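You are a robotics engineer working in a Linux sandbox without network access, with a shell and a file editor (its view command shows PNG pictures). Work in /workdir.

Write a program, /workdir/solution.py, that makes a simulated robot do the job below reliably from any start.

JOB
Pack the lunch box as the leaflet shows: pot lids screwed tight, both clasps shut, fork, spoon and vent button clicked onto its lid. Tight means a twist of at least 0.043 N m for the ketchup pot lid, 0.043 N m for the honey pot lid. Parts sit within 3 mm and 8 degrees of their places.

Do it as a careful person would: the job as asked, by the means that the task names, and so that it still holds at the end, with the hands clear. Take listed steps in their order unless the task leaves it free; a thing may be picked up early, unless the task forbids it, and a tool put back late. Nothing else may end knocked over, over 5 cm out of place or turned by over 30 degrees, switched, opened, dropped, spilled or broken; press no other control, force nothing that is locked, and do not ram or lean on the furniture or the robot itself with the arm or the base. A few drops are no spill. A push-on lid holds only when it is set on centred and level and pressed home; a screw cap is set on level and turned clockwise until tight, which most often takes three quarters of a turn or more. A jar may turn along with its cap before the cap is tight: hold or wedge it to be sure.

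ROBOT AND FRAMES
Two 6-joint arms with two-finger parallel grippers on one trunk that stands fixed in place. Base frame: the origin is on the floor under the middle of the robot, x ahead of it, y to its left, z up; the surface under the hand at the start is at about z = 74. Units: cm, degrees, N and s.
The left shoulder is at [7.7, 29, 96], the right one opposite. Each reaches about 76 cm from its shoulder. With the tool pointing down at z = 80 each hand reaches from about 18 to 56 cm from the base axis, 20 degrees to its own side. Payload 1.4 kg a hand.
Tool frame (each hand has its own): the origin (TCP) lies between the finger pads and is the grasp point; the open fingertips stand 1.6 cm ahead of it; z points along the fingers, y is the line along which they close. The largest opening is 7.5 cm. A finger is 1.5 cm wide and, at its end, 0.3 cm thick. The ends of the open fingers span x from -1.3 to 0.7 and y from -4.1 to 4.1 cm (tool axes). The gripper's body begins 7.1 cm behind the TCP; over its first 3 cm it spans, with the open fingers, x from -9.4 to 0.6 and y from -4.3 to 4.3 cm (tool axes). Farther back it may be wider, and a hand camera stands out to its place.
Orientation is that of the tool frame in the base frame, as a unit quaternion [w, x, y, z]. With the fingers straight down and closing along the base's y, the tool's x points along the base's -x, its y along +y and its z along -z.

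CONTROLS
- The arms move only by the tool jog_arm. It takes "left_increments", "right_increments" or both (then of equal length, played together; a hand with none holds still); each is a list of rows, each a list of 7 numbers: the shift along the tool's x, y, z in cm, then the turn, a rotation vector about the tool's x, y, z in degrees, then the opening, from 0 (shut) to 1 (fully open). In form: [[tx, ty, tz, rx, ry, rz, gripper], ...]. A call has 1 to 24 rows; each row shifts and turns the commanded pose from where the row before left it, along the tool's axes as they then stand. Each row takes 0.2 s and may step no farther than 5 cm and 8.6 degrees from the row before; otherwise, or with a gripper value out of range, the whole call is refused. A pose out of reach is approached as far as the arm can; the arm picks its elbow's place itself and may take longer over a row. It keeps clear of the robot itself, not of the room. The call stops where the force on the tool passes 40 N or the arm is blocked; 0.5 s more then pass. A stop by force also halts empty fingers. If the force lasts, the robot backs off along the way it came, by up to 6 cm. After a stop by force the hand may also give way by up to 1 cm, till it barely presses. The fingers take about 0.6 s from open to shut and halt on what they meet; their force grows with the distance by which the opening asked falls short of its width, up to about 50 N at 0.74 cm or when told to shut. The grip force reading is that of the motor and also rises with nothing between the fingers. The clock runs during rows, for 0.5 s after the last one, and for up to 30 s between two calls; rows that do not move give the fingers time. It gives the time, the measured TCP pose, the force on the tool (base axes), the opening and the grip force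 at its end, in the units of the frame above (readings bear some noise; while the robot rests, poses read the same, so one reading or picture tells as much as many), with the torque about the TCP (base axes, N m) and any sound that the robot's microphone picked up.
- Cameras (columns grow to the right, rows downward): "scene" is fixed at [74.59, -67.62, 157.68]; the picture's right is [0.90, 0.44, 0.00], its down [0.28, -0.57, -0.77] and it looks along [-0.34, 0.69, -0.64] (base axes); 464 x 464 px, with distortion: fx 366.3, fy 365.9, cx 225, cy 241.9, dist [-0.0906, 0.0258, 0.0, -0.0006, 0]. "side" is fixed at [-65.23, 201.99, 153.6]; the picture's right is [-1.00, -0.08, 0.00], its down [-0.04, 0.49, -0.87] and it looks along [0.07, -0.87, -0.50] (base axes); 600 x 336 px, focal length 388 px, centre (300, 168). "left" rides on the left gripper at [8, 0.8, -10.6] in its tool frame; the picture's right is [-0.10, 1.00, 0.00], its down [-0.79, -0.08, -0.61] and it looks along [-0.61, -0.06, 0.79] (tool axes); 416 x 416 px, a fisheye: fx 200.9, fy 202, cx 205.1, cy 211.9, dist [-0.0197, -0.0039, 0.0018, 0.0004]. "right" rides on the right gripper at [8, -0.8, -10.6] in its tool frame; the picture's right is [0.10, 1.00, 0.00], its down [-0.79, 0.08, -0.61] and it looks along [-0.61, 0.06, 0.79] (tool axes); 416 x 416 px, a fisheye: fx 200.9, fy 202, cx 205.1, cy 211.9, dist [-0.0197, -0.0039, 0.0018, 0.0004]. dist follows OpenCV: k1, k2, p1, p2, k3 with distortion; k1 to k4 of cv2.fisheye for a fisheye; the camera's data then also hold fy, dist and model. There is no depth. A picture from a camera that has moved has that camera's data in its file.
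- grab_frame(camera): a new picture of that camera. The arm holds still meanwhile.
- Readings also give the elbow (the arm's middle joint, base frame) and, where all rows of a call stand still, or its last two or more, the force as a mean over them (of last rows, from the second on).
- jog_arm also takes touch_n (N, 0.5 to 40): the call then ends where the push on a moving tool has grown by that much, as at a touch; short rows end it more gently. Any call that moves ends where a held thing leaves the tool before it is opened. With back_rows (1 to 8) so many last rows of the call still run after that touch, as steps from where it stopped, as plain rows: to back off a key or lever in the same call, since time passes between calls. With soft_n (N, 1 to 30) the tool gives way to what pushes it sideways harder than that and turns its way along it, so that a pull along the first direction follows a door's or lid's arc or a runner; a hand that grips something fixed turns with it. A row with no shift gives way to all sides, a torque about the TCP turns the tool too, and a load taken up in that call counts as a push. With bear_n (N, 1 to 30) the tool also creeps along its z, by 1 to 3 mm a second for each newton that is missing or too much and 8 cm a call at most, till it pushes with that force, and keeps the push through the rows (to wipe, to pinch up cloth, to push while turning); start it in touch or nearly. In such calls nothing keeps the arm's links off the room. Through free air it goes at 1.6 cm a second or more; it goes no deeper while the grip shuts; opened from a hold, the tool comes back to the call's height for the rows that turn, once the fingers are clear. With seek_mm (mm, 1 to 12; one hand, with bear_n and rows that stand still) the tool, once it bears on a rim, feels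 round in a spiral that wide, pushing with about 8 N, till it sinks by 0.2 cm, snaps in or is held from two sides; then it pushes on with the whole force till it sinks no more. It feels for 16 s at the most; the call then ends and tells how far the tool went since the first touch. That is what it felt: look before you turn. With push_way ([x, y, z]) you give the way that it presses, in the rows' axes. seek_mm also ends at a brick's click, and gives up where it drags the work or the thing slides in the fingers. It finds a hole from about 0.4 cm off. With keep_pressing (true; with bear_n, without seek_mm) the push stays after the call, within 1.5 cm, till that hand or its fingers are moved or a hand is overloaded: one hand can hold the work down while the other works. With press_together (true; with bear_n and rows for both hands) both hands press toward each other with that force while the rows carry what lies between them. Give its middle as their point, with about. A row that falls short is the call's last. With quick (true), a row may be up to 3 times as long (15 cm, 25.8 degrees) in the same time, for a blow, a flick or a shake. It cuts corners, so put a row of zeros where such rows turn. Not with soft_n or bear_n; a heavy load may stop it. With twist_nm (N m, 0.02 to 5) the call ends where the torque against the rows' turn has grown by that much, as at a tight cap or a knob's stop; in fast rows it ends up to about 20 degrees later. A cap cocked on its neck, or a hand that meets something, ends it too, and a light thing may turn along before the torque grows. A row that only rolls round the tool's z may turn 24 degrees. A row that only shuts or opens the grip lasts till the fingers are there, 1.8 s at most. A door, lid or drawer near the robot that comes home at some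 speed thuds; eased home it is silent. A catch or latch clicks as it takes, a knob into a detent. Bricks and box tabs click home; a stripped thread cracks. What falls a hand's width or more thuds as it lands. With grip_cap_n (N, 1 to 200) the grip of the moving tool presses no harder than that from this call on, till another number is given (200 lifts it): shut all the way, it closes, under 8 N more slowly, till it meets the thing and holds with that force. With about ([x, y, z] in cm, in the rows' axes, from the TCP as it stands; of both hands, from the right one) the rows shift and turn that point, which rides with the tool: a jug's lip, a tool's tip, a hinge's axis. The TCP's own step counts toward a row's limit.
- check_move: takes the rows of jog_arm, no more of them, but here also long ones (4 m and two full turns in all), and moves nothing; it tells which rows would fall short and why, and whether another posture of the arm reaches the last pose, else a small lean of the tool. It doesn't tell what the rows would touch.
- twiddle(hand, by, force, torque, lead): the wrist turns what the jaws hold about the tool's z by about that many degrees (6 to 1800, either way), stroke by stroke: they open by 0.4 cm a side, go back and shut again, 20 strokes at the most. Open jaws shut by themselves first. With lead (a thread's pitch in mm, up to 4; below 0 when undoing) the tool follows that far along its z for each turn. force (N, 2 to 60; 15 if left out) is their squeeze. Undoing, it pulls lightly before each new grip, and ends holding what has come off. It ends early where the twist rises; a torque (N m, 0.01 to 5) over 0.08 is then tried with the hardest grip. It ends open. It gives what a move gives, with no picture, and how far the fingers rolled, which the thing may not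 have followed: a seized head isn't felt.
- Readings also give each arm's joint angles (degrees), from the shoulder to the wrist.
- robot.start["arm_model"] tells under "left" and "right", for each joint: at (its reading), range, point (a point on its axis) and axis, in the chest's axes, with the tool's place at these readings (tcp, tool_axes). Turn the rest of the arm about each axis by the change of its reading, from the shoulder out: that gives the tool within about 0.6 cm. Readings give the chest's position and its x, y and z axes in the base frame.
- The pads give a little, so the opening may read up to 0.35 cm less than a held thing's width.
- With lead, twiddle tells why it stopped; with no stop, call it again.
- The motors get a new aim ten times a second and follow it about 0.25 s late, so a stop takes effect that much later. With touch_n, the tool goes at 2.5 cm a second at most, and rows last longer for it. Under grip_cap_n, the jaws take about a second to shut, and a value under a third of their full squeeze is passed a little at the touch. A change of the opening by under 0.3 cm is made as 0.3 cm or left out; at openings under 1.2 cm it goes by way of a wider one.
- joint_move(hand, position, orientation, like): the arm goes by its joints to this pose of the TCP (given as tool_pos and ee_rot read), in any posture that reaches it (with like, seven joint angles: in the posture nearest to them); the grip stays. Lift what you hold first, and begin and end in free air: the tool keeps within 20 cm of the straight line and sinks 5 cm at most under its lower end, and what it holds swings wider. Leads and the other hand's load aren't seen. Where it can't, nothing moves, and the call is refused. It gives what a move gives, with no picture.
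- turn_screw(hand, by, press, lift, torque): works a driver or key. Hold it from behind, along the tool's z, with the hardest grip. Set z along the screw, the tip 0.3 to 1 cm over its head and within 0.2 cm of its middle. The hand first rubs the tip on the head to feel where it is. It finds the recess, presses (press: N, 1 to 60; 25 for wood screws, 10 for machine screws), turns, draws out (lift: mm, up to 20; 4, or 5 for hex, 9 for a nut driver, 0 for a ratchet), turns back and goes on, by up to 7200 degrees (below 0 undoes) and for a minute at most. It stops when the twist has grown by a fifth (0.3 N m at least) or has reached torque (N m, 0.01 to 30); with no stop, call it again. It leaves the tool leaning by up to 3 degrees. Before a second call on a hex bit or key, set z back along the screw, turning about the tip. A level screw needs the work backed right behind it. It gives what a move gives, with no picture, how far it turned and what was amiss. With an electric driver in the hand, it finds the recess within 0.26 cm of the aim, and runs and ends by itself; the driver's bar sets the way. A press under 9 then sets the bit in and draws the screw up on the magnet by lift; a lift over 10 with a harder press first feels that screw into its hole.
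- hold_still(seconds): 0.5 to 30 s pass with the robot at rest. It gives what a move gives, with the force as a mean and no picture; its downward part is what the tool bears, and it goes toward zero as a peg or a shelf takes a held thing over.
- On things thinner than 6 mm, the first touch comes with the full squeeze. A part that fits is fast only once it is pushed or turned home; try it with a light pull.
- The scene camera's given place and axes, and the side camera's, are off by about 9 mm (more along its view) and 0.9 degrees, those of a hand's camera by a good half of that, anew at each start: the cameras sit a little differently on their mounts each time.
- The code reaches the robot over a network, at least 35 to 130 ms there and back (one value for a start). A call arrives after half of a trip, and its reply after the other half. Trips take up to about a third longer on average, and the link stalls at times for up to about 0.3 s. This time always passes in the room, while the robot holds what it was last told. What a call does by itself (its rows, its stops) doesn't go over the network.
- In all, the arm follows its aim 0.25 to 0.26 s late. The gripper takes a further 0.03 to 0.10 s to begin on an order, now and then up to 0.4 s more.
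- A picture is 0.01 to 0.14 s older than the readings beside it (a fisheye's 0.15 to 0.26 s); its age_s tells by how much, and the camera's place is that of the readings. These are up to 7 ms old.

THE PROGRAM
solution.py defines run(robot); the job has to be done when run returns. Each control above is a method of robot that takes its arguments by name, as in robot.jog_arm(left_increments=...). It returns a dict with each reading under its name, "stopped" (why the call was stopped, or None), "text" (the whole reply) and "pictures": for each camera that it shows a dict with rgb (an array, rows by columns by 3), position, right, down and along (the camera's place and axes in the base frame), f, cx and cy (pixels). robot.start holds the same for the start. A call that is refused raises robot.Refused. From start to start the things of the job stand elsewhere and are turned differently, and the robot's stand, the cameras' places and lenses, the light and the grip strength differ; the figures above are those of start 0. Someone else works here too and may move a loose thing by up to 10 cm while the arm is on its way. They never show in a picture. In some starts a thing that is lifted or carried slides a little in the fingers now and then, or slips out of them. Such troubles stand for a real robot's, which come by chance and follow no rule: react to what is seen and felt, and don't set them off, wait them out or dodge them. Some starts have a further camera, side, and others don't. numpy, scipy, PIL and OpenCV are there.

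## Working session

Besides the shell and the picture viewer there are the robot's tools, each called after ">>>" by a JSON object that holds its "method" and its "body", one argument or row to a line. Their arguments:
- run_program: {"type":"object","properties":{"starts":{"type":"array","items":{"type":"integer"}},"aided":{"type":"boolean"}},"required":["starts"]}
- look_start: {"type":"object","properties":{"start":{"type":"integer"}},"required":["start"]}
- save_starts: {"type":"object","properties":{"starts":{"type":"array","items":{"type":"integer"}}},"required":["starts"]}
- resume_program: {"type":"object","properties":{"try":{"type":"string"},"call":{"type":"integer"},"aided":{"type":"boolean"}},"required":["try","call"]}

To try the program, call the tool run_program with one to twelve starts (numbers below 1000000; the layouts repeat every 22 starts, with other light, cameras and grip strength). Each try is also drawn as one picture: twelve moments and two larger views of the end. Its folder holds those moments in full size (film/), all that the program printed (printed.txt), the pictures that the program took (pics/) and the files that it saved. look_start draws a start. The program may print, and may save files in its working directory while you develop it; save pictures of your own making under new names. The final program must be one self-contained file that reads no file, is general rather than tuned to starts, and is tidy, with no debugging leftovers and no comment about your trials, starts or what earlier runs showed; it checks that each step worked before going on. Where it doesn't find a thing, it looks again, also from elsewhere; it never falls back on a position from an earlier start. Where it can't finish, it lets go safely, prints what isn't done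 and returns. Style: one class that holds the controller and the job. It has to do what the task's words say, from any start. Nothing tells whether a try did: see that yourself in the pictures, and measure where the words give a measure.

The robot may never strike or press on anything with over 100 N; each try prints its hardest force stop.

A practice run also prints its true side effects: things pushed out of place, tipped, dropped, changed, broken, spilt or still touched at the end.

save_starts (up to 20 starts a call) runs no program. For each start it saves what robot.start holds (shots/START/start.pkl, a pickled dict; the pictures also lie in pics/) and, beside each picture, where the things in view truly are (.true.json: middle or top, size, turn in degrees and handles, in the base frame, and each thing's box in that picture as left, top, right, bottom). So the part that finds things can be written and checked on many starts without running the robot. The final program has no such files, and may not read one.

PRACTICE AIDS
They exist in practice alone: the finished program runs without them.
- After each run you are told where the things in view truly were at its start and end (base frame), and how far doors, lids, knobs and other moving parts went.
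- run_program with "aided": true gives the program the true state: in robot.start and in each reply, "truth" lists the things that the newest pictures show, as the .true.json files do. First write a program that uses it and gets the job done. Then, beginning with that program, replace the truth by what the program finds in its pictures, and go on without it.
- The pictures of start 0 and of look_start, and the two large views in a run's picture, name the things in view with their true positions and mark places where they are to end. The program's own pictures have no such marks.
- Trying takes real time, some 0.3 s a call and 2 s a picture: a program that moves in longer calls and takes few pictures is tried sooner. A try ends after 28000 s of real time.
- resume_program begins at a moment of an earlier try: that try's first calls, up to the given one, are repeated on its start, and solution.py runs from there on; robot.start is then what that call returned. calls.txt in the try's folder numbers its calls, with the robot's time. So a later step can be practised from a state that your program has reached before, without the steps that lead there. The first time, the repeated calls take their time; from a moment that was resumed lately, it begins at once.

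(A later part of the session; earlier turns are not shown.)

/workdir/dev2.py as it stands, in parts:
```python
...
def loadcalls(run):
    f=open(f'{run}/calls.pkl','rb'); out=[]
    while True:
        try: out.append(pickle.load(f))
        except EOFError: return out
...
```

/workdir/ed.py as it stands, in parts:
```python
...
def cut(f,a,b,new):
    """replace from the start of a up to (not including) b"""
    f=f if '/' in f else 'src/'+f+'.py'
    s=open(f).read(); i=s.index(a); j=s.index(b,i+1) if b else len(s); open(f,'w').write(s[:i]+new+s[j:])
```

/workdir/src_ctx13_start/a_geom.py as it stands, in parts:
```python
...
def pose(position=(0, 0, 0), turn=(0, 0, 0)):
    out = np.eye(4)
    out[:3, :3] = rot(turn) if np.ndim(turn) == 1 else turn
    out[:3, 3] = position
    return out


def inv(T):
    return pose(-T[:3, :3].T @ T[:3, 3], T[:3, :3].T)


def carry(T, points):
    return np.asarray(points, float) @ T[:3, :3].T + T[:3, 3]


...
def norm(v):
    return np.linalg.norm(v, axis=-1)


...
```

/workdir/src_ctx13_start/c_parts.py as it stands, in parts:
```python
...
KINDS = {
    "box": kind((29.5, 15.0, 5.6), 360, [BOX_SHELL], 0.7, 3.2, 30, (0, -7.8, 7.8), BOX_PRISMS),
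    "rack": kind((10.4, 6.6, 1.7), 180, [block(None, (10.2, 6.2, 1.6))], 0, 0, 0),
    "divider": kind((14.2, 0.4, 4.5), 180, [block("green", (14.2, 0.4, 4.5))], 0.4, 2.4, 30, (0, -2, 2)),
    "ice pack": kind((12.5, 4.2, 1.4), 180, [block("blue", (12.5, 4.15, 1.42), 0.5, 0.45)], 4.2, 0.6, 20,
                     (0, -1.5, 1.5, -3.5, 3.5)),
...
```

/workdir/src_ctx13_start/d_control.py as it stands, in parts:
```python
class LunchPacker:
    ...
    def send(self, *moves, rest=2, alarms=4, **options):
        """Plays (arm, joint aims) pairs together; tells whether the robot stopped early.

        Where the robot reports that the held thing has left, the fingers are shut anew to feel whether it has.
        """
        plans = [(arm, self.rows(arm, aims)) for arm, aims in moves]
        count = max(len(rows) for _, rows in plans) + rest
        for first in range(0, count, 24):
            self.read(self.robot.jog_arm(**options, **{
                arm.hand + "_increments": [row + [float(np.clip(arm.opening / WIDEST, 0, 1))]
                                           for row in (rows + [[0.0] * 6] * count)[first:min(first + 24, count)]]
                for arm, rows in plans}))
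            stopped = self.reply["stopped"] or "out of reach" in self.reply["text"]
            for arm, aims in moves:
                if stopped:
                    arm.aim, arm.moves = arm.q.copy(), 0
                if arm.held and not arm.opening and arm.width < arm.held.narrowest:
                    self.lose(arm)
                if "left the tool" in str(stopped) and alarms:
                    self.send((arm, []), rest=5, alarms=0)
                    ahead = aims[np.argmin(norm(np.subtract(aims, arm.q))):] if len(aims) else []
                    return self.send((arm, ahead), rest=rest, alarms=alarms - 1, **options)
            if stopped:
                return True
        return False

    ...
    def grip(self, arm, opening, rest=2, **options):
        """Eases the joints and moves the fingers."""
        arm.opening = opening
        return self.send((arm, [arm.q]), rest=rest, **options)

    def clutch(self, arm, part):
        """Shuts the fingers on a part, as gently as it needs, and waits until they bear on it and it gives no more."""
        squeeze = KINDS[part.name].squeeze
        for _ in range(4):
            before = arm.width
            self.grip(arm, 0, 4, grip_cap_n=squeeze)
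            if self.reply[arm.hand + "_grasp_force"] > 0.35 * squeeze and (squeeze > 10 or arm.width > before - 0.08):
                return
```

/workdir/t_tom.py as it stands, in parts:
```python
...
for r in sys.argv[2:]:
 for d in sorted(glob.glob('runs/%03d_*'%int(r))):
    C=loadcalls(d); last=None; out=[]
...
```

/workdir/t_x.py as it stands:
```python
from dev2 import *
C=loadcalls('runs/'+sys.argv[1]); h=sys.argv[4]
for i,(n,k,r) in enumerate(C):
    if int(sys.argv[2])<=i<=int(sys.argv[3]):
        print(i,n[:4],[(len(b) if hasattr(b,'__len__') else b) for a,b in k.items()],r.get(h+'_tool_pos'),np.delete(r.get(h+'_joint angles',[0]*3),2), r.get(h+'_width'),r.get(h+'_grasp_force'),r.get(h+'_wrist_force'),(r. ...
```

```bash
cd /workdir; cat > t_hold.py <<'E'
"""t_hold.py RUNNOS: width changes in later calls of a soft hold"""
from dev2 import *
import glob
tot=0
for a in sys.argv[1:]:
  for d in sorted(glob.glob('runs/%03d_*'%int(a))):
    try: C=loadcalls(d)
    except Exception: continue
    for h in('left','right'):
        cap=200; seq=[]
        for i,(n,k,r) in enumerate(C):
            if n!='jog_arm' or h+'_increments' not in k: continue
            cap=k.get('grip_cap_n',cap); o=k[h+'_increments'][-1][6]
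            if o==0 and cap<=2:
                if not seq: w0=next(C[m][2][h+'_width'] for m in range(i-1,-1,-1) if h+'_width' in C[m][2])
                seq.append((i,r[h+'_width'],r[h+'_grasp_force'],'grip_cap_n' in k,len(k[h+'_increments'])))
            elif seq:
                tot+=1
                ev=['k%d%s %.2f/%.1f>%.2f/%.1f'%(j,'c'*s[3],p[1],p[2],s[1],s[2]) for j,(p,s) in enumerate(zip(seq,seq[1:]),1) if abs(p[1]-s[1])>.1]
                if ev: print(d[5:].replace('start',''),seq[0][0],'cap',cap if cap<3 else '','from',w0,'n',len(seq),' | '.join(ev))
                seq=[]
print(tot)
E
python3 t_hold.py 50 51 52
```

```text
050_15 305 cap 1.5 from 5.36 n 12 k1c 3.47/0.7>3.13/2.1
050_15 385 cap 1.5 from 3.75 n 3 k2 2.62/1.7>0.39/0.0
050_15 444 cap 1.5 from 3.84 n 4 k2 2.39/1.2>2.25/0.0 | k3 2.25/0.0>0.00/18.3
050_17 251 cap 1.5 from 5.35 n 10 k1c 3.30/7.3>3.19/2.7
050_17 309 cap 1.5 from 5.38 n 10 k1c 3.49/11.3>3.24/2.1
050_18 312 cap 1.5 from 5.36 n 10 k1c 3.49/1.5>2.98/5.2 | k2c 2.98/5.2>2.81/6.1
050_18 335 cap 1.5 from 5.3 n 14 k1c 3.42/1.1>3.08/2.9
050_18 618 cap 1 from 4.78 n 15 k1c 2.98/0.3>2.77/5.2
050_19 527 cap 1.5 from 5.24 n 9 k3 3.15/1.4>3.04/4.5
050_19 221 cap 1 from 4.1 n 9 k1c 2.58/8.9>2.36/16.7
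050_19 410 cap 1.5 from 5.36 n 11 k1c 3.50/11.4>3.27/1.8
050_21 235 cap 1.5 from 5.34 n 10 k1c 3.47/1.2>3.06/3.6
050_21 276 cap 1.5 from 5.34 n 11 k1c 3.52/13.8>3.28/1.1
051_17 118 cap 1 from 3.17 n 2 k1c 2.77/1.1>2.44/17.1
051_17 162 cap 1 from 3.13 n 2 k1c 0.90/0.1>0.00/39.0
051_17 166 cap 1 from 3.1 n 2 k1c 0.79/0.1>0.12/5.4
052_0 129 cap 1 from 4.72 n 4 k3 2.87/1.4>0.00/22.1
052_0 315 cap 1.5 from 5.35 n 12 k1c 3.46/0.8>3.11/2.8
052_0 340 cap 1.5 from 5.32 n 15 k1c 3.46/1.6>2.94/5.7
052_1 180 cap 1.5 from 5.28 n 4 k3 3.14/2.4>1.88/0.0
052_1 424 cap 1.5 from 5.36 n 13 k1c 3.48/0.8>3.04/3.4
052_1 451 cap 1.5 from 5.34 n 21 k1c 3.46/0.9>3.04/3.6
052_1 573 cap 1 from 4.75 n 11 k1c 2.96/0.9>2.47/5.0
052_3 239 cap 1.5 from 5.42 n 19 k1c 3.44/4.3>3.34/1.1 | k2c 3.34/1.1>2.91/4.9
052_3 288 cap 1.5 from 5.3 n 13 k1c 3.51/0.3>3.25/1.8
052_4 288 cap 1.5 from 5.36 n 12 k1c 3.47/1.0>3.13/3.4
052_5 293 cap 1.5 from 5.37 n 27 k8 3.51/1.7>3.11/2.7
052_5 365 cap 1.5 from 5.37 n 13 k1c 3.48/1.0>3.11/2.3
052_6 261 cap 1.5 from 5.37 n 11 k1c 3.48/0.1>3.11/2.6
052_6 286 cap 1.5 from 5.33 n 14 k1c 3.44/0.8>3.07/2.7
052_6 424 cap 1 from 4.7 n 12 k1c 2.92/1.5>2.66/5.4
052_7 278 cap 1.5 from 5.06 n 13 k12 3.52/3.3>2.98/4.7
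052_8 308 cap 1.5 from 5.4 n 11 k1c 3.36/7.4>3.24/1.0
052_8 412 cap 1 from 4.72 n 20 k1c 2.80/9.5>2.64/4.6
163
```

```bash
cd /workdir; cat > t_y.py <<'E'
from dev2 import *
C=loadcalls('runs/'+sys.argv[1])
for i,(n,k,r) in enumerate(C):
    if int(sys.argv[2])<=i<=int(sys.argv[3]):
        hs=[h for h in('left','right') if h+'_increments' in k]
        if not hs: print(i,n,r.get('clock')); continue
        h=hs[0]; print(i,h[0],len(k[h+'_increments']),'o %.2f'%(7.5*k[h+'_increments'][-1][6]),k.get('grip_cap_n',''),r['clock'],r.get(h+'_width'),r.get(h+'_grasp_force'),(r.get('stopped') or '')[:60])
E
python3 t_y.py 052_start5 292 306; python3 t_y.py 052_start7 277 294; python3 t_y.py 051_start17 113 121;  python3 t_y.py 050_start19 220 224
```

```text
292 r 2 o 5.35  474.7 5.37 0.1 
293 r 5 o 0.00 1.5 476.2 3.51 1.7 
294 r 5 o 0.00 1.5 477.8 3.51 2.2 
295 r 4 o 0.00  479.1 3.51 2.0 
296 r 21 o 0.00  483.9 3.51 2.7 
297 grab_frame None
298 r 7 o 0.00  486.0 3.51 3.0 
299 r 2 o 0.00  487.0 3.51 2.4 
300 r 2 o 0.00  487.9 3.48 1.1 
301 r 2 o 0.00  488.9 3.51 1.7 
302 r 2 o 0.00  490.4 3.11 2.7 
303 r 2 o 0.00  491.3 3.11 2.4 
304 r 2 o 0.00  492.3 3.11 2.1 
305 r 2 o 0.00  493.2 3.11 1.9 
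306 r 2 o 0.00  494.2 3.11 2.8 
277 r 2 o 5.09  478.5 5.06 0.0 
278 r 5 o 0.00 1.5 480.2 3.5 2.7 
279 r 5 o 0.00 1.5 481.8 3.5 2.7 
280 r 4 o 0.00  483.3 3.52 2.8 
281 r 14 o 0.00  486.8 3.52 2.7 
282 grab_frame None
283 r 6 o 0.00  488.9 3.52 3.0 
284 r 2 o 0.00  489.9 3.52 3.4 
285 r 2 o 0.00  491.1 3.52 3.4 
286 r 2 o 0.00  492.1 3.52 3.2 
287 r 2 o 0.00  493.2 3.52 3.1 
288 r 2 o 0.00  494.3 3.52 3.2 
289 r 2 o 0.00  495.3 3.52 3.0 
290 r 2 o 0.00  496.4 3.52 3.3 
291 r 2 o 0.00  498.1 2.98 4.7 
292 r 3 o 4.56  499.3 4.58 0.1 
293 grab_frame None
294 r 5 o 0.00 1.5 501.2 3.08 4.6 
113 r 4 o 3.12 1 207.9 3.17 0.0 
114 r 5 o 0.00 1 209.5 2.77 0.9 
115 r 3 o 0.00 1 210.6 2.77 1.2 
116 r 3 o 3.52  211.8 3.46 0.1 
117 r 4 o 3.12 1 213.1 3.17 0.0 
118 r 5 o 0.00 1 214.7 2.77 1.1 
119 r 3 o 0.00 1 216.4 2.44 17.1 
120 r 3 o 3.52  217.8 3.49 0.0 
121 r 4 o 3.12 1 219.7 2.9 0.1 
220 r 2 o 4.13  400.1 4.1 0.0 
221 r 5 o 0.00 1 401.7 2.58 8.9 
222 r 5 o 0.00 1 403.9 2.36 16.7 
223 r 5 o 0.00 1 405.6 2.43 5.2 
224 r 4 o 0.00  407.0 2.43 5.2 
```

```bash
cd /workdir; python3 - <<'E'
from ed import *
cut('src/d_control.py','    def clutch(self, arm, part):',None,'''    def clutch(self, arm, part):
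        """Shuts the fingers on a part, as gently as it needs, and waits until they bear on it and it gives no more.

        The soft parts get time enough in one call, for fingers that are started anew at the touch overshoot.
        """
        squeeze = KINDS[part.name].squeeze
        for _ in range(4):
            before = arm.width
            self.grip(arm, 0, 4 if squeeze > 10 else 14, grip_cap_n=squeeze)
            if squeeze < 2 or self.reply[arm.hand + "_grasp_force"] > 0.35 * squeeze and (squeeze > 10 or arm.width > before - 0.08):
                return
''')
E
tail -5 src/d_control.py; python3 t_end.py 52 v | head -40; python3 ll.py 52_7 150 280 'ice|hangs|put|down|picked|PLAN' | tail -22
```

```text
        for _ in range(4):
            before = arm.width
            self.grip(arm, 0, 4 if squeeze > 10 else 14, grip_cap_n=squeeze)
            if squeeze < 2 or self.reply[arm.hand + "_grasp_force"] > 0.35 * squeeze and (squeeze > 10 or arm.width > before - 0.08):
                return
divider         n=16 true mean [0.   0.01 0.  ] sd [0.05 0.08 0.  ] max 0.18 | est err mean [ 0.01 -0.   -0.  ] sd [0.06 0.11 0.09]
      7#242 est [ 0.07  0.12  0.12 -0.61 -3.17 -0.28] true [ 0.   -0.09  0.  ] [-180.    0.]
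ice pack        n=8 true mean [ 0.05 -0.04  0.  ] sd [0.12 0.09 0.  ] max 0.33 | est err mean [ 0.   -0.01  0.11] sd [0.04 0.03 0.05]
      7#272 est [ 0.23 -0.2   0.01  0.06 -0.98 -0.13] true [ 0.29 -0.16  0.  ] [-180.    0.]
bread           n=17 true mean [ 0.01 -0.06 -0.03] sd [0.07 0.09 0.01] max 0.22 | est err mean [0.   0.   0.12] sd [0.03 0.05 0.07]
      5#326 est [-0.02 -0.26  0.17  1.9   0.65 -0.08] true [ 0.06 -0.21 -0.02] [-180.    0.]
      6#306 est [ 0.06 -0.17  0.04 -0.57 -2.36 -0.34] true [ 0.07 -0.19 -0.04] [0. 0.]
purple cup      n=7 true mean [-0.01 -0.02  0.  ] sd [0.06 0.05 0.  ] max 0.13 | est err mean [ 0.04 -0.01  0.07] sd [0.05 0.04 0.02]
pink cup        n=7 true mean [-0.03  0.05  0.  ] sd [0.1  0.04 0.  ] max 0.24 | est err mean [ 0.02 -0.01  0.11] sd [0.06 0.03 0.04]
      8#379 est [-0.11  0.07  0.06  0.06 -0.75  1.3 ] true [-0.23  0.08  0.  ] [-56.   0.]
cheese          n=8 true mean [-0.05  0.04  0.  ] sd [0.09 0.17 0.  ] max 0.26 | est err mean [ 0.01 -0.    0.18] sd [0.06 0.05 0.09]
      1#564 est [ 0.03 -0.18  0.19 -0.57  1.19 -0.56] true [-0.04 -0.21  0.  ] [16.  0.]
      3#392 est [-0.03  0.19  0.36  1.71  0.17 -0.28] true [-0.09  0.18  0.  ] [23.  0.]
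      3#430 est [-0.07  0.09  0.25 -0.63 -0.28  0.45] true [-0.09  0.18  0.  ] [8. 0.]
      4#438 est [-0.1   0.16  0.07  1.36 -1.18 -1.22] true [-0.18  0.15  0.  ] [57.  0.]
      8#404 est [ 0.06  0.18  0.14 -0.14 -1.5  -1.34] true [0.08 0.25 0.  ] [57.  0.]
tomato          n=7 true mean [ 0.02  0.01 -0.16] sd [0.07 0.04 0.38] max 0.16 | est err mean [-0.03  0.01  0.16] sd [0.08 0.05 0.42]
      0#464 est [-0.13  0.04  0.08 -0.24  0.48 -2.17] true [-0.02  0.08 -1.1 ] [70. 64.]
honey pot       n=7 true mean [-0.02 -0.03  0.  ] sd [0.04 0.05 0.  ] max 0.10 | est err mean [-0.    0.    0.04] sd [0.04 0.06 0.04]
ketchup pot     n=7 true mean [ 0.01 -0.03  0.  ] sd [0.08 0.05 0.  ] max 0.15 | est err mean [-0.02  0.    0.08] sd [0.08 0.06 0.02]
honey pot lid   n=7 true mean [-0.03  0.02  0.  ] sd [0.05 0.06 0.  ] max 0.15 | est err mean [ 0.02 -0.05  0.08] sd [0.06 0.05 0.05]
ketchup pot lid n=7 true mean [-0.05  0.01  0.  ] sd [0.03 0.07 0.  ] max 0.16 | est err mean [ 0.01 -0.01  0.12] sd [0.05 0.05 0.02]
box lid         n=8 true mean [-0.02 -0.01  0.05] sd [0.04 0.09 0.  ] max 0.23 | est err mean [-0.01 -0.    0.  ] sd [0.06 0.02 0.07]
      1#827 est [-0.13 -0.25  0.2  -0.83 -0.46  0.14] true [-0.05 -0.22  0.05] [1. 2.]
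fork            n=7 true mean [-0.05 -0.05 -0.05] sd [0.05 0.1  0.  ] max 0.18 | est err mean [0.07 0.04 0.11] sd [0.04 0.09 0.04]
spoon           n=3 true mean [ 0.    0.04 -0.05] sd [0.02 0.06 0.  ] max 0.12 | est err mean [-0.06 -0.05  0.1 ] sd [0.03 0.05 0.  ]
vent button     n=1 true mean [-0.05  0.02 -0.05] sd [0. 0. 0.] max 0.05 | est err mean [-0.03  0.03  0.22] sd [0. 0. 0.]
#154 PLAN divider right 0.63 7.00 1.50
#163 down [0.18 .07 .29 .30 -.31 -.14]
#164 picked [0.19 .07 .37 .28 -.30 -.04] 0.34 30.20
#185 put [0.01 .07 -.09 -.01 -.19 -.03] 94.91 1.50
#190 PLAN divider right 0.73 7.00 1.50
#198 down [0.03 .01 .19 .03 -.47 -.16]
#199 picked [0.16 -.01 .56 .03 -.56 -.21] 0.32 29.80
#237 put [0.02 .02 .22 .45 -.10 -.12] 92.59 1.50
#242 SAVED ice pack
#242 PLAN ice pack right 4.32 7.00 1.50
#246 locate ice pack [-.07 .04 -.10 -.06 -.10 .11] 0.05 1.00 0.15
#248 down [-.12 -.01 -.11 .10 .16 .12]
#249 picked [-.17 .05 -.32 .15 .22 .17] 4.16 14.90
#254 measure ice pack [0.08 -.03 -.04 .54 .20 .58] 0.96 0.36
#267 hangs [0.05 -.01 .09 -.49 .42 .17]
#267 put [0.05 -.01 .59 -.49 .42 .17] 106.58 0.27
#272 inspect ice pack [0.24 -.20 .01 .06 -.98 -.13] 0.97 0.30 (0.63, 156.73)
#272 inspect ice pack [0.24 -.20 .01 .06 -.98 -.13] 0.97 0.30 (0.94, 191.61)
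#272 END ice pack 1.39 [0.23 -.20 .01 .06 -.98 -.13] [-7.51 -.16 .40 -180.0 .00]
#272 PLAN bread right 0.16 0.00 1.27
#277 down [-.10 -.09 .07 -.06 .04 -.11]
#279 picked [-.07 -.12 .07 -.08 -.03 -.09] 3.50 2.70
```

```bash
cd /workdir; cat src/i_plan.py; python3 t_x.py 052_start7 254 271 right | cut -c1-140; for s in 0 1 3 4 6 7 8; do python3 ll.py 52_$s 0 900 'END ice|END chee|hangs' | cut -c1-130| grep -B1 -E 'ice|chee' | grep -v '^--'; done
```

```text
    # ------------------------------------------------------------ planning

    def where(self, part):
        return part.T if part.packed is None else self.box.T @ part.packed

    def things(self, *but):
        """The names and poses of all known things, but for the given ones."""
        return [(part.name, self.where(part)) for part in (self.box, *self.parts)
                if not any(part is other for other in but)]

    def room(self, name, T, things):
        """For each hold of a part at T, how far the hand stays beside all that is as high as it is."""
        points = carry(T, holds(name).points)
        room, low = np.full(points.shape[:-1], 1.5), points[..., 2] < MAT + 8.2
        points, least = points[low], room[low]
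        depth = np.where(self.off_mat(points) < 0.2, MAT, TABLE) - points[:, 2]
        least[depth > -0.05] = 0.15
        least[(depth > 0.6) | (points[:, 2] < TABLE)] = -1
        for other, place in things:
            if beside(other, carry(inv(place), T[:3, 3])) < 14 + KINDS[name].size[0] / 3:
                local = carry(inv(place), points)
                for item in KINDS[other].prisms:
                    under = local[:, 2] < item.size[2] + 0.1
                    away = rounded_distance(local[under] - item.at, item.size, item.corner)
                    least[under] = np.minimum(least[under], np.abs(away) - item.wall / 2 if item.wall else away)
        room[low] = least
        return room.min(-1)

    def effort(self, name, poses, room=1.5, grips=slice(None)):
        """How awkward each hold of a part at one or many poses is for each arm; infinite if it cannot be.

        The axes of the result are those of the poses, then arm, grip and turn.
        """
        tools, costs = poses[..., None, None, :, :] @ holds(name).tools[grips], []
        clear = berth(tools)
        common = 0.25 / (np.maximum(room, 0) + 0.05) - 0.16 + holds(name).costs[grips, None] / 2 \
            + (np.maximum(1.5 - clear, 0) / 1.2) ** 2
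        common = np.where((np.asarray(room) > 0.1) & (clear > -1), common, np.inf)
        for arm in self.arms:
            low, high = (rough_joints(arm.hand, tools + np.outer((0, 0, lift, 0), (0, 0, 0, 1)), self.errors(arm))
                         for lift in (0, HOVER))
            cost = (np.maximum(62 - high[..., 2], 0) / 20) ** 2 + (np.maximum(np.abs(low[..., 5]) - 70, 0) / 40) ** 2 \
                + (low[..., 5] / 200) ** 2
            costs.append(np.where(allowed(low, 4) & allowed(high, 4), cost + common, np.inf))
        return np.stack(costs, -3)

    def seating(self, step, boxes, room):
        """The effort of putting a step's part in its place, for one or many poses of the box."""
        square = holds(step.name).square
        effort = np.full((*boxes.shape[:-2], 2, *room.shape), np.inf)
        effort[..., square, :] = step.care * self.effort(step.name, boxes @ moved(step.place, step.drop * Z),
                                                         room[square], square)
        if step.way == "screw":  # the hand needs play to turn it clockwise
            return np.max([np.roll(effort, k, -1) for k in range(4)], 0)
        return effort

    def seat_room(self, step):
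        packed = [(other.name, self.box.T @ other.place) for other in STEPS[:[id(s) for s in STEPS].index(id(step))]
                  if not (step.way == "screw" and other.name == step.on)]
        return self.room(step.name, self.box.T @ moved(step.place, step.drop * Z), [("box", self.box.T)] + packed)

    def taking(self, part):
        """The effort of each hold of a part where it lies, and the room that the hand has there."""
        room = self.room(part.name, self.where(part), self.things(part))
        effort = self.effort(part.name, self.where(part), room)
        for hold in part.refused:
            effort[hold] = np.inf
        return effort, room

    def plan(self, part, putting):
        """The easiest way for one arm to take a part and put it down, given the effort of the latter."""
        taking, room = self.taking(part)
        costs = taking.min(-1) + putting.min(-1)
        arm, grip = np.unravel_index(np.argmin(costs), costs.shape)
        take, put = np.argmin(taking[arm, grip]), np.argmin(putting[arm, grip])
        return Record(cost=costs[arm, grip], arm=self.arms[arm], side=arm, grip=grip, take=take, put=put, room=room[grip, take])

    def spot(self, part, step, box, keep_clear=(), patience=np.inf):
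        """A free place on the mat where a part can be set down and from which it can go into the box.

        The latter counts for no more than `patience`.
        """
        name, kind = part.name, KINDS[part.name]
        things = self.things(part) + list(keep_clear)
        taking = self.taking(part)[0].min(-1)
        seating = self.seating(step, box, self.seat_room(step)).min(-1)
        poses = np.array([pose(turn=turn * Z) for turn in range(0, kind.period or 1, 30)])
        places = np.array([pose((x, y, 0)) for x in np.arange(-35, 36, 1.25) for y in np.arange(-15, 16, 1.25)])
        poses = (self.mat @ places[:, None] @ poses).reshape(-1, 4, 4)
        base = footprint(name) * (0.65 if kind.size[0] > 11 else 1)
        poses = poses[self.off_mat(carry_all(poses, base)).max(-1) < -0.8 - min(kind.corner, 1.5)]
        space = np.minimum(spacing(name, poses, things), 4)
        poses, crowding = poses[space > 0.6], 3 / space[space > 0.6] ** 2
        best = Record(cost=np.inf)
        if not len(poses):
            return best

        def cost(effort, grips=slice(None)):
            there, onward = ((end[:, grips] + effort.min(-1)).min((-2, -1)) for end in (taking, seating))
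            return there + np.minimum(onward, patience)
        few = np.unique([np.argsort(end)[:, :4] for end in (taking, seating)])
        costs = crowding + np.concatenate([cost(self.effort(name, batch, grips=few), few)
                                           for batch in np.array_split(poses, len(poses) // 200 + 1)])
        for rank, k in enumerate(np.argsort(costs)[:100]):
            if costs[k] < best.cost - 0.2 and (rank < 25 or best.cost == np.inf):
                effort = self.effort(name, poses[k], self.room(name, poses[k], things))
                if cost(effort) + crowding[k] < best.cost:
                    best = Record(cost=cost(effort) + crowding[k], T=poses[k], effort=effort)
        return best

    def choose(self, step):
        """The part for a step, the place it has to go by if one hand cannot do it all, and the effort."""
        seating = self.seating(step, self.box.T, self.seat_room(step))
        part = min((part for part in self.named(step.name) if part.step is None or part.step is step),
                   key=lambda part: (part.step is None, self.plan(part, seating).cost))
        cost = self.plan(part, seating).cost
        if cost > 2 * seating.min() + 3:
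            spot = self.spot(part, step, self.box.T)
            if spot.cost + 2 < cost:
                return part, spot, spot.cost + HANDING_OVER
        return part, None, cost

    def parking(self, goal):
        """Yields each part that is in the box's way, the long ones first, with a place for it."""
        for part in sorted(self.loose(), key=lambda part: -KINDS[part.name].size[0]):
            if self.in_the_way(part, goal[None])[0]:
                step = next(step for step in STEPS if step.name == part.name)
                yield part, self.spot(part, step, goal, self.sweep(goal), 8)

    def rehearse(self, goal):
        """The effort of the whole job with the box at this place, by going through it in thought."""
        box, parts = self.box, self.parts
        self.box, self.parts = Record(**vars(box)), [Record(**vars(part)) for part in parts]
        total = 0.0
        for part, spot in self.parking(goal):
            total += min(spot.cost, HOPELESS) + PARKING
            part.T = getattr(spot, "T", part.T)
        self.box.T = goal
        for step in self.steps:
            part, _, cost = self.choose(step)
            total += min(cost, HOPELESS)
            part.step, part.packed = step, step.place
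        self.box, self.parts = box, parts
        return total

    def sweep(self, goal):
        return [("box", between(self.box.T, goal, part)) for part in np.linspace(0, 1, 6)]

    def in_the_way(self, part, goals):
        """Whether a part is in the box's way to each of the goals."""
        shares = np.linspace(0, 1, 5)[:, None, None, None]
        poses = shares * goals + (1 - shares) * self.box.T
        space = spacing("box", poses, [(part.name, part.T)])
        return (space.min(0) < np.minimum(space[0] - 0.3, 1.0)) | (space[-1] < np.minimum(space[0] - 0.3, 1.8))

    def workplace(self):
        """Where the box is best packed: in easy reach, with few parts to be moved aside or handed over."""
        square = 90 * np.sign(heading(self.box.T))
        goals = np.array([pose((x, y, MAT), (square + turn) * Z) for x in np.arange(40, 53, 1.5)
                          for y in np.arange(-12, 13, 2) for turn in (-24, -12, 0, 12, 24)])
        goals = goals[self.off_mat(carry_all(goals, footprint("box") * (0.8, 1, 1))).max(-1) < -1.2]
        for part in self.loose():
            if part.name in ("rack", "divider"):
                goals = goals[~self.in_the_way(part, goals)]
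        goals = np.concatenate([goals, [self.box.T]])
        costs = sum(PARKING * (3 if part.name == "box lid" else 1) * self.in_the_way(part, goals) for part in self.loose())
        taking = self.taking(self.box)[0].min(-1)
        costs = costs + np.r_[(taking + self.effort("box", goals[:-1]).min(-1)).min((1, 2)) / 2 + PARKING, 0]
        waiting = [part for part in self.parts if part.packed is None or part.step is self.steps[0]]
        for step in self.steps:
            part = waiting.pop([part.name for part in waiting].index(step.name))
            taking, room = self.taking(part)[0].min(-1), self.seat_room(step)
            seating = np.concatenate([self.seating(step, batch, room).min(-1) for batch in np.array_split(goals, 6)])
            handed = min(taking.min(), 20) + seating.min((1, 2)) + HANDING_OVER * (3 if part.name == "box lid" else 1)
            costs = costs + np.minimum(np.minimum((taking + seating).min((1, 2)), handed), HOPELESS)
        trials = []
        while len(trials) < 10 and costs.min() < min([np.inf] + [total - 12 for total, _ in trials]):
            goal = goals[np.argmin(costs)]
            trials.append((self.rehearse(goal), goal))
            self.note("workplace", goal[:2, 3], heading(goal), costs.min(), trials[-1][0])
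            costs[norm((goals - goal)[:, :2, 3]) + 14 * norm((goals - goal)[:, :2, 0]) < 4] = np.inf
        return min(trials, key=lambda trial: trial[0])[1]
254 grab [5] None [0 0] None None None 
255 jog_ [7] [39.94, -19.88, 77.51] [ 15.2  35.6 106.3  31.8  85.9  -4. ] 4.16 16.6 [0.5, 0.7, 1.2] 
256 jog_ [2] [39.97, -19.76, 77.47] [ 15.3  35.6 106.5  31.5  85.8  -4. ] 4.16 16.3 [0.4, 0.7, 1.1] 
257 jog_ [2] [39.96, -19.72, 77.45] [ 15.4  35.6 106.5  31.5  85.9  -3.9] 4.16 16.3 [-1.9, -0.6, 1.2] 
258 jog_ [2] [40.01, -19.71, 77.46] [ 15.4  35.6 106.5  31.4  85.9  -3.9] 4.16 16.7 [-1.8, -0.3, 0.6] 
259 jog_ [2] [40.04, -19.74, 77.45] [ 15.4  35.6 106.5  31.3  85.9  -3.9] 4.16 17.4 [1.3, 0.7, 0.8] 
260 jog_ [2] [40.03, -19.74, 77.44] [ 15.3  35.6 106.5  31.3  85.9  -3.9] 4.16 16.4 [0.6, -0.1, 1.0] 
261 jog_ [2] [40.06, -19.7, 77.43] [ 15.4  35.6 106.5  31.2  86.1  -3.8] 4.16 17.1 [1.2, 0.4, 0.5] 
262 jog_ [2] [40.05, -19.73, 77.42] [ 15.6  35.6 106.6  31.2  86.6  -3.8] 4.16 16.5 [2.2, 0.2, -1.1] 
263 jog_ [2] [40.06, -19.77, 77.4] [ 15.6  35.6 106.6  31.2  86.7  -3.8] 4.16 16.2 [-0.4, 0.1, 3.1] 
264 jog_ [2] [40.07, -19.83, 77.39] [ 15.5  35.6 106.6  31.2  86.7  -3.8] 4.16 16.7 [0.6, 0.2, 0.7] 
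265 jog_ [2] [40.06, -19.81, 77.38] [ 15.6  35.7 106.6  31.2  86.7  -3.8] 4.16 16.6 [-4.1, -1.2, 1.2] 
266 jog_ [2] [40.04, -19.78, 77.37] [ 15.6  35.7 106.6  31.2  86.7  -3.8] 4.16 16.5 [-2.4, -0.9, 1.0] 
267 jog_ [3] [40.06, -19.81, 77.39] [ 15.6  35.6 106.6  31.2  86.6  -3.8] 4.16 15.9 [1.9, 1.6, 1.3] 
268 jog_ [3] [39.99, -19.65, 77.44] [ 15.7  35.6 106.5  31.4  86.4  -3.6] 4.64 0.0 [0.9, 0.8, 1.6] 
269 jog_ [200, 9] [39.93, -20.01, 83.69] [ 15.3  27.9 102.4  42.9  86.5  -4. ] 4.76 0.1 [-0.1, 0.4, -1.7] 
270 grab [5] None [0 0] None None None 
271 jog_ [18] [42.31, -15.13, 84.77] [18.1 31.1 94.8 51.8 95.  78.2] 4.76 0.0 [0.1, -0.6, -1.4] 
#303 hangs [-.00 -.06 -.21 .21 .14 -.20]
#308 END ice pack 0.55 [0.08 -.09 .18 -.75 -1.09 .40] [-7.71 -.12 .40 -180.0 .00]
#430 hangs [-.07 -.05 .17 .20 .29 -.01]
#435 END cheese 0.61 [-.10 -.12 .20 .42 1.32 -.30] [-.01 -3.77 .80 21.0 .00]
#409 hangs [-.02 -.05 .13 .50 .12 -.05]
#414 END ice pack 0.40 [0.01 -.09 .11 .64 -.27 -.55] [-7.79 -.05 .40 -1.00 .00]
#559 hangs [-.01 -.09 .23 -.11 -.27 .07]
#564 END cheese 0.66 [0.03 -.18 .19 -.57 1.19 -.56] [-.04 -3.81 .80 16.0 .00]
#226 hangs [-.00 .02 .00 -.46 .95 -.17]
#231 END ice pack 0.39 [0.07 -.05 .07 -.33 -.32 -.21] [-7.67 -.03 .40 .00 .00]
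#387 hangs [-.04 .08 .11 -.15 .03 -.29]
#392 END cheese 1.08 [-.03 .19 .36 1.71 .17 -.28] [-.09 -3.42 .80 23.0 .00]
#425 hangs [-.00 -.02 -.12 .12 .15 -.01]
#430 END cheese 0.74 [-.07 .09 .25 -.63 -.28 .45] [-.09 -3.42 .80 8.00 .00]
#274 hangs [-.06 .07 .11 -.50 .69 .01]
#279 END ice pack 0.53 [-.06 .10 .09 1.07 .69 -.35] [-7.89 .08 .40 -180.0 .00]
#433 hangs [0.01 .03 .07 -.41 .11 -.08]
#438 END cheese 0.66 [-.10 .16 .07 1.36 -1.18 -1.22] [-.18 -3.45 .80 57.0 .00]
#248 hangs [-.03 .08 .04 -.21 .06 -.04]
#253 END ice pack 0.53 [-.06 -.05 .17 .53 -.18 -.53] [-7.91 -.06 .40 .00 .00]
#410 hangs [-.02 .00 .19 -.47 .05 -.07]
#415 END cheese 0.53 [-.12 .08 .12 .17 .12 -.40] [-.15 -3.52 .80 154.0 .00]
#267 hangs [0.05 -.01 .09 -.49 .42 .17]
#272 END ice pack 1.39 [0.23 -.20 .01 .06 -.98 -.13] [-7.51 -.16 .40 -180.0 .00]
#424 hangs [-.00 -.05 .08 .29 .24 -.06]
#429 END cheese 0.47 [0.03 -.13 .10 -.68 .70 .87] [0.08 -3.76 .80 134.0 .00]
#272 hangs [0.06 .04 .06 .15 -.21 -.05]
#277 END ice pack 0.80 [0.15 -.10 .11 .08 -.06 -.43] [-7.71 -.10 .40 .00 .00]
#399 hangs [0.01 -.04 -.05 -.18 .02 .01]
#404 END cheese 0.69 [0.06 .18 .14 -.14 -1.50 -1.34] [0.08 -3.35 .80 57.0 .00]
```

```bash
cd /workdir; cat > t_bm.py <<'E'
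"""t_bm.py RUNNO: true moves of the box between pictures"""
from dev2 import *
import glob,re
for d in sorted(glob.glob('runs/%03d_*'%int(sys.argv[1]))):
    C=loadcalls(d); last=None; o=[]
    marks=[(int(m[1]),m[2]) for m in (re.match(r'#(\d+) PLAN (\S+)',l) for l in open(d+'/log.txt')) if m]
    for i,(n,k,r) in enumerate(C):
        b=[t for t in r.get('truth') or [] if t['name']=='lunch box']
        if not b: continue
        now=np.r_[b[0]['centre'][:2],b[0]['yaw']]
        if last is not None and (norm(now[:2]-last[:2])>.05 or now[2]!=last[2]) and norm(now[:2]-last[:2])<2:
            o.append('#%d %s %.1f,%.1f,%d'%(i,([m[1] for m in marks if m[0]<i] or [''])[-1][:5],*(now-last)))
        last=now
    print(d[5:],' | '.join(o))
E
python3 t_bm.py 52
```

```text
052_start0 #260 divid 0.1,0.0,0
052_start1 #285 divid 0.0,-0.1,0 | #291 divid 0.0,0.1,0 | #691 honey 0.0,0.1,0 | #718 honey 0.0,0.0,-1 | #727 honey 0.0,0.1,0
052_start3 #563 honey 0.0,0.0,-1 | #569 honey 0.0,-0.1,0 | #634 ketch 0.0,0.1,0 | #635 ketch 0.0,-0.1,0 | #637 ketch 0.0,0.1,0
052_start4 #161 box -0.1,0.0,0 | #544 honey 0.0,0.1,0 | #653 box 0.1,0.0,0 | #669 box -0.1,0.0,0 | #670 box 0.0,0.1,0
052_start5 #419 purpl 0.1,0.0,0 | #420 purpl -0.2,0.0,0 | #426 purpl 0.1,0.0,0 | #438 purpl 0.0,-0.1,0 | #440 purpl 0.1,0.0,0 | #469 purpl 0.1,0.0,0 | #472 purpl 0.1,0.0,0 | #474 purpl 0.0,0.1,0 | #488 purpl 0.1,0.0,0 | #518 purpl 0.1,0.0,0 | #534 purpl 0.1,0.0,0 | #565 purpl 0.1,0.0,0 | #570 purpl 0.0,0.0,1 | #576 purpl 0.1,0.0,0 | #613 purpl 0.1,0.0,1 | #614 purpl 0.1,0.0,0 | #624 purpl 0.1,0.0,0 | #656 purpl 0.1,0.0,0 | #660 purpl 0.0,0.0,1 | #661 purpl 0.1,0.1,0
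052_start6 #213 divid 0.1,0.0,0 | #218 divid -0.1,0.0,0 | #538 honey 0.0,0.1,0 | #541 honey 0.0,-0.1,0 | #543 honey 0.0,0.1,0 | #704 vent 0.1,0.0,0 | #713 vent 0.0,0.1,0 | #717 vent 0.1,0.0,0 | #720 vent 0.0,0.0,-1
052_start7 #149 box 0.1,0.0,0 | #151 box -0.8,-0.5,2 | #213 divid 0.0,0.0,-1 | #218 divid -0.1,0.1,0 | #225 divid -0.1,0.1,0 | #226 divid 0.0,0.1,0 | #263 ice 0.0,-0.1,0 | #268 ice 0.0,0.1,0 | #269 ice 0.0,-0.1,0 | #585 honey 0.0,0.1,0 | #792 ketch 0.0,0.0,-1 | #855 box 0.0,0.0,1 | #871 box 0.0,0.0,-1 | #939 spoon 0.0,0.0,1 | #962 fork 0.0,0.0,-1
052_start8 #532 honey 0.1,0.0,1 | #537 honey 0.0,0.0,-1 | #601 ketch 0.0,0.1,0 | #815 fork 0.1,0.0,0
```

```bash
cd /workdir; cat > t_tk.py <<'E'
"""t_tk.py RUN name a b: true track in the box frame"""
from dev2 import *
C=loadcalls('runs/'+sys.argv[1])
for i,(n,k,r) in enumerate(C):
    tr=r.get('truth') or []
    b=[t for t in tr if t['name']=='lunch box']
    if b and int(sys.argv[3])<=i<=int(sys.argv[4]):
        B=pose(np.subtract(b[0]['centre'],(0,0,2.8)),b[0]['yaw']*Z)
        print(i,n[:4],b[0]['centre'][:2],b[0]['yaw'],[(t['centre'],np.round(carry(inv(B),t['centre']),2).tolist(),t['yaw'],t['tilt']) for t in tr if sys.argv[2] in t['name']])
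E
python3 t_tk.py 052_start7 ice 254 271;  python3 t_tk.py 052_start8 cheese 394 402; python3 t_tk.py 052_start1 cheese 553 562; python3 t_x.py 052_start8 394 401 left | cut -c1-120;
```

```text
254 grab [40.6, -11.3] 114.0 [([43.6, -18.7, 82.1], [-7.98, 0.27, 7.3], -66.0, 0)]
255 jog_ [40.6, -11.3] 114.0 [([43.7, -18.3, 76.5], [-7.66, 0.02, 1.7], -65.0, 1)]
256 jog_ [40.6, -11.3] 114.0 [([43.7, -18.3, 76.4], [-7.66, 0.02, 1.6], -65.0, 1)]
257 jog_ [40.6, -11.3] 114.0 [([43.7, -18.3, 76.4], [-7.66, 0.02, 1.6], -65.0, 1)]
258 jog_ [40.6, -11.3] 114.0 [([43.8, -18.3, 76.4], [-7.7, -0.08, 1.6], -65.0, 1)]
259 jog_ [40.6, -11.3] 114.0 [([43.8, -18.3, 76.4], [-7.7, -0.08, 1.6], -65.0, 1)]
260 jog_ [40.6, -11.3] 114.0 [([43.8, -18.2, 76.4], [-7.61, -0.12, 1.6], -65.0, 1)]
261 jog_ [40.6, -11.3] 114.0 [([43.8, -18.2, 76.4], [-7.61, -0.12, 1.6], -65.0, 1)]
262 jog_ [40.6, -11.3] 114.0 [([43.8, -18.3, 76.4], [-7.7, -0.08, 1.6], -65.0, 1)]
263 jog_ [40.6, -11.4] 114.0 [([43.8, -18.3, 76.4], [-7.61, -0.12, 1.6], -65.0, 1)]
264 jog_ [40.6, -11.4] 114.0 [([43.8, -18.3, 76.4], [-7.61, -0.12, 1.6], -65.0, 1)]
265 jog_ [40.6, -11.4] 114.0 [([43.8, -18.3, 76.4], [-7.61, -0.12, 1.6], -65.0, 1)]
266 jog_ [40.6, -11.4] 114.0 [([43.8, -18.3, 76.4], [-7.61, -0.12, 1.6], -65.0, 1)]
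267 jog_ [40.6, -11.4] 114.0 [([43.8, -18.3, 76.4], [-7.61, -0.12, 1.6], -65.0, 1)]
268 jog_ [40.6, -11.3] 114.0 [([43.8, -18.2, 75.9], [-7.61, -0.12, 1.1], -66.0, 0)]
269 jog_ [40.6, -11.4] 114.0 [([43.8, -18.2, 75.9], [-7.51, -0.16, 1.1], -66.0, 0)]
270 grab [40.6, -11.4] 114.0 [([43.8, -18.2, 75.9], [-7.51, -0.16, 1.1], -66.0, 0)]
271 jog_ [40.6, -11.4] 114.0 [([43.8, -18.2, 75.9], [-7.51, -0.16, 1.1], -66.0, 0)]
394 jog_ [39.8, -5.6] -81.0 [([36.6, -6.0, 77.7], [-0.11, -3.22, 2.9], -23.0, 2)]
395 jog_ [39.8, -5.6] -81.0 [([36.6, -6.0, 77.7], [-0.11, -3.22, 2.9], -23.0, 2)]
396 jog_ [39.8, -5.6] -81.0 [([36.4, -6.2, 77.2], [0.06, -3.45, 2.4], -22.0, 2)]
397 jog_ [39.8, -5.6] -81.0 [([36.3, -6.2, 77.2], [0.05, -3.55, 2.4], -22.0, 2)]
398 jog_ [39.8, -5.6] -81.0 [([36.4, -6.2, 77.2], [0.06, -3.45, 2.4], -23.0, 2)]
399 jog_ [39.8, -5.6] -81.0 [([36.4, -6.2, 77.2], [0.06, -3.45, 2.4], -23.0, 2)]
400 jog_ [39.8, -5.6] -81.0 [([36.5, -6.2, 76.6], [0.08, -3.35, 1.8], -24.0, 0)]
401 jog_ [39.8, -5.6] -81.0 [([36.5, -6.2, 76.6], [0.08, -3.35, 1.8], -24.0, 0)]
402 grab [39.8, -5.6] -81.0 [([36.5, -6.2, 76.6], [0.08, -3.35, 1.8], -24.0, 0)]
553 jog_ [43.0, -6.9] -103.0 [([39.5, -6.2, 78.0], [0.11, -3.57, 3.2], -87.0, 1)]
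554 jog_ [43.0, -6.9] -103.0 [([39.5, -6.2, 78.0], [0.11, -3.57, 3.2], -87.0, 1)]
555 jog_ [43.0, -6.9] -103.0 [([39.5, -6.2, 78.0], [0.11, -3.57, 3.2], -87.0, 1)]
556 jog_ [43.0, -6.9] -103.0 [([39.5, -6.2, 78.0], [0.11, -3.57, 3.2], -87.0, 1)]
557 jog_ [43.0, -6.9] -103.0 [([39.5, -6.2, 78.0], [0.11, -3.57, 3.2], -87.0, 1)]
558 jog_ [43.0, -6.9] -103.0 [([39.3, -6.0, 77.7], [-0.04, -3.81, 2.9], -87.0, 0)]
559 jog_ [43.0, -6.9] -103.0 [([39.3, -6.0, 77.8], [-0.04, -3.81, 3.0], -87.0, 0)]
560 jog_ [43.0, -6.9] -103.0 [([39.3, -6.0, 76.6], [-0.04, -3.81, 1.8], -87.0, 0)]
561 jog_ [43.0, -6.9] -103.0 [([39.3, -6.0, 76.6], [-0.04, -3.81, 1.8], -87.0, 0)]
562 grab [43.0, -6.9] -103.0 [([39.3, -6.0, 76.6], [-0.04, -3.81, 1.8], -87.0, 0)]
394 jog_ [2] [24.48, 37.06, 98.91] [-17.4  -4.5 107.4  80.1  89.3 -19.1] 6.08 0.0 [-0.3, -0.2, -0.2] 
395 jog_ [2] [24.48, 37.06, 98.91] [-17.4  -4.5 107.4  80.1  89.3 -19. ] 6.08 0.1 [0.5, 0.5, 0.3] 
396 jog_ [2] [24.48, 37.06, 98.91] [-17.4  -4.5 107.4  80.1  89.3 -19. ] 6.08 0.1 [0.0, 0.1, -1.0] 
397 jog_ [3] [24.48, 37.06, 98.91] [-17.4  -4.5 107.4  80.1  89.3 -19. ] 6.08 0.1 [0.2, 0.0, 0.3] 
398 jog_ [2] [24.48, 37.06, 98.91] [-17.4  -4.5 107.4  80.1  89.3 -19. ] 6.08 0.0 [0.2, 0.2, 0.2] 
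399 jog_ [3] [24.48, 37.06, 98.91] [-17.4  -4.5 107.4  80.1  89.3 -19. ] 6.08 0.0 [0.6, -1.1, -0.5] 
400 jog_ [3] [24.48, 37.06, 98.91] [-17.4  -4.5 107.4  80.1  89.3 -19. ] 6.08 0.1 [-0.2, 0.0, -0.2] 
401 jog_ [200, 6] [24.48, 37.06, 98.91] [-17.4  -4.5 107.4  80.1  89.3 -19. ] 6.08 0.0 [0.1, 0.0, 0.2] 
```

```bash
cd /workdir; grep -h -E 'END (fork|spoon|vent|box lid)' runs/05[02]_*/log.txt | sed 's/^#[0-9]* END //' | sort | cut -c1-100; grep -h -E 'press' runs/052_*/log.txt | head -30 | cut -c1-90
```

```text
box lid 0.24 [-.00 .02 -.03 -.25 -.08 .00] [0.00 .00 5.20 .00 .00]
box lid 0.24 [0.01 .03 .03 .06 .03 .10] [-.09 .04 5.20 .00 .00]
box lid 0.25 [-.03 -.05 .02 .22 .14 -.18] [-.10 .00 5.20 .00 .00]
box lid 0.30 [-.06 .04 -.03 -.16 -.13 -.07] [-.09 .04 5.20 .00 .00]
box lid 0.32 [0.04 .03 .03 -.09 -.34 .02] [0.00 .00 5.20 .00 .00]
box lid 0.33 [-.05 -.02 .02 .19 -.31 -.06] [-.10 -.10 5.20 .00 .00]
box lid 0.35 [0.05 .06 .02 .27 .00 -.10] [0.00 .00 5.20 .00 .00]
box lid 0.37 [-.08 .01 .03 -.02 -.12 -.16] [0.00 .00 5.20 .00 .00]
box lid 0.40 [-.08 -.02 .11 .12 -.32 -.02] [0.00 .00 5.20 1.00 .00]
box lid 0.43 [-.02 -.03 .04 -.14 -.45 -.22] [0.00 .00 5.20 .00 .00]
box lid 0.53 [0.04 .03 -.04 -.17 -.53 -.05] [0.04 .09 5.20 .00 .00]
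box lid 0.57 [0.04 .08 .10 -.59 .22 .09] [0.09 .04 5.20 .00 .00]
box lid 0.60 [0.03 .13 .02 .15 .10 -.35] [0.04 .09 5.20 .00 .00]
box lid 1.28 [-.13 -.25 .20 -.83 -.46 .14] [-.05 -.22 5.20 1.00 2.00]
box lid 1.59 [-.06 -.35 .26 -1.58 .02 .58] [-.01 -.45 5.20 1.00 2.00]
fork 0.21 [-.00 -.02 .07 .88 .26 -.02] [-.08 4.35 6.20 .00 .00]
fork 0.21 [0.00 -.03 .07 .21 .43 -.06] [-.08 4.35 6.20 .00 .00]
fork 0.21 [0.02 -.00 .04 1.02 .76 .07] [-.03 4.26 6.20 .00 .00]
fork 0.21 [0.04 -.02 .05 .71 .68 -.06] [0.05 4.34 6.20 .00 .00]
fork 0.23 [0.01 -.02 .06 1.18 .67 .14] [-.01 4.52 6.20 .00 .00]
fork 0.24 [0.03 -.01 .07 .81 .43 .25] [0.10 4.30 6.20 .00 .00]
fork 0.25 [0.02 -.02 .08 .14 .14 .15] [0.00 4.34 6.20 1.00 .00]
fork 0.25 [0.04 .04 .06 .42 .69 .16] [0.11 4.43 6.20 1.00 .00]
fork 0.29 [-.03 -.03 .09 1.66 .41 .01] [-.03 4.32 6.20 .00 .00]
fork 0.30 [0.05 .02 .01 .22 1.79 -.24] [0.08 4.40 6.20 .00 .00]
fork 0.33 [0.04 .02 -.01 -1.40 1.42 .00] [-.02 4.57 6.20 .00 .00]
fork 0.37 [0.06 -.01 .12 .86 .40 .31] [0.10 4.46 6.20 1.00 .00]
fork 0.39 [0.01 -.04 .09 2.32 .36 .01] [-.02 4.39 6.20 .00 .00]
spoon 0.19 [-.04 -.01 .01 -.56 .74 .04]
spoon 0.22 [-.05 -.01 -.01 -.28 .47 .25] [0.00 -4.40 6.20 .00 .00]
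spoon 0.22 [-.05 .01 .05 .88 .52 -.07] [0.02 -4.39 6.20 .00 .00]
spoon 0.23 [-.05 -.01 -.03 -.57 .57 .32]
spoon 0.24 [-.05 -.00 -.04 .25 .50 -.04]
spoon 0.24 [-.05 -.03 -.05 -.57 .75 -.09]
spoon 0.26 [-.05 -.02 .00 -.52 1.07 .08]
spoon 0.26 [-.05 .02 .06 -1.50 .17 -.09] [0.02 -4.40 6.20 .00 .00]
spoon 0.27 [-.04 -.05 .00 -.48 .30 -.20]
spoon 0.29 [0.02 -.05 -.09 -.70 .20 -.11]
spoon 0.35 [-.07 -.03 .04 -.82 .85 -.48] [0.08 -4.45 6.20 .00 .00]
spoon 0.36 [0.02 .01 .07 -2.13 .30 -.09]
spoon 0.40 [-.04 .00 .05 2.25 .88 .09] [0.06 -4.31 6.20 1.00 .00]
spoon 1.43 [0.31 -.07 .02 -1.44 .55 .43] [0.30 -4.50 6.20 .00 .00]
spoon 1.56 [-.07 -.05 .51 -.18 .06 .52]
vent button 0.15 [-.00 -.01 .04 -.84 .35 -1.43]
vent button 0.19 [0.03 .03 -.01 .29 .67 .06]
vent button 0.19 [0.04 -.01 .05 -.07 1.03 -.64]
vent button 0.22 [-.01 -.01 .07 .16 .42 -1.11]
vent button 0.23 [0.03 -.02 .08 -1.14 .54 -.42]
vent button 0.24 [0.02 .05 .07 -.13 -.23 -.46]
vent button 0.26 [0.01 .00 -.01 1.07 1.14 1.12]
vent button 0.26 [0.06 -.02 -.00 -.77 .87 .65] [-8.10 .10 6.20 3.00 .00]
vent button 0.29 [0.02 -.03 .10 -.72 .16 -.67]
vent button 0.50 [-.08 .05 .17 -.72 1.30 .45] [-8.08 .02 6.20 74.0 .00]
vent button 0.50 [0.02 -.02 -.01 -2.24 1.99 -1.05]
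vent button 0.61 [0.13 -.03 .10 -.09 .96 -1.12]
vent button 0.62 [0.13 .03 -.06 1.26 .06 -1.26]
#701 press [-.09 -.06 -.53 .20 .26 -.16] [1.52 -1.00 21.4]
#745 press [-.02 .13 -.63 .36 -.26 -.39] [0.07 -.59 28.4]
#772 press [-.23 -.09 -.70 -.33 .68 .07] [-.64 .27 29.0]
#802 press [-.29 .13 -.91 .71 .72 -.27] [-2.09 .59 27.6]
#821 press [-.51 .31 -.77 .93 1.27 -.08] [3.26 -3.03 20.9]
#856 press [-.10 .17 -.35 .23 .28 .01] [0.18 .22 21.6]
#908 press [-.76 .32 -1.87 1.28 2.70 -.17] [2.08 -2.22 24.9]
#940 press [-.25 .04 -.77 -.03 .61 .04] [-1.71 .07 27.3]
#991 press [-.53 -.17 -1.27 -.95 1.17 .35] [1.77 .50 28.7]
#699 press [-.41 .43 -.73 1.05 1.08 -.04] [-.66 .40 21.4]
#796 press [-.14 .14 -.43 .13 .39 .15] [-1.88 -1.54 22.2]
#846 press [-.20 .05 -.98 .26 .83 .16] [-1.54 .91 27.9]
#880 press [-.42 -.09 -.86 -.29 1.05 .08] [0.27 .75 29.1]
#998 press [-.34 -.05 -1.31 -.48 1.29 .20] [0.35 .05 29.6]
#653 press [-.01 .02 -.60 .23 .25 -.10] [-1.79 1.19 22.1]
#708 press [-.19 .25 -.92 .85 .55 -.09] [2.13 -2.91 32.3]
#734 press [-.24 .22 -1.06 .77 .64 -.08] [-.90 .97 31.0]
#755 press [-.23 .03 -1.26 .36 .56 -.22] [-.11 .55 29.9]
#799 press [-.33 .20 -1.20 .75 1.12 -.21] [-1.69 1.07 27.7]
#646 press [-.14 -.02 -.63 .02 .74 -.09] [-3.68 2.83 20.5]
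#717 press [-.10 .08 -1.11 .50 1.54 .35] [-7.28 -.86 32.2]
#790 press [-.34 -.06 -.82 -.33 .71 .09] [-.74 -.47 28.3]
#839 press [-.34 -.01 -1.17 .49 1.23 -.23] [-1.00 -.38 27.9]
#855 press [-.39 .53 -.74 1.59 .77 -.18] [-1.96 2.11 21.8]
#910 press [-.57 -.23 -1.13 -1.12 1.60 .26] [-.37 .41 25.7]
#937 press [-.38 -.36 -1.15 -1.31 1.17 .03] [2.25 1.08 29.1]
#965 press [-.36 -.50 -.86 -1.21 .97 -.18] [0.49 .48 27.8]
#637 press [-.13 .26 -.49 .78 .36 -.09] [1.00 -2.26 22.0]
#677 press [0.02 .20 -.82 .77 .06 -.00] [1.09 -1.35 28.9]
#704 press [-.32 -.06 -.66 -.30 .85 .19] [-1.87 -1.14 28.8]
```

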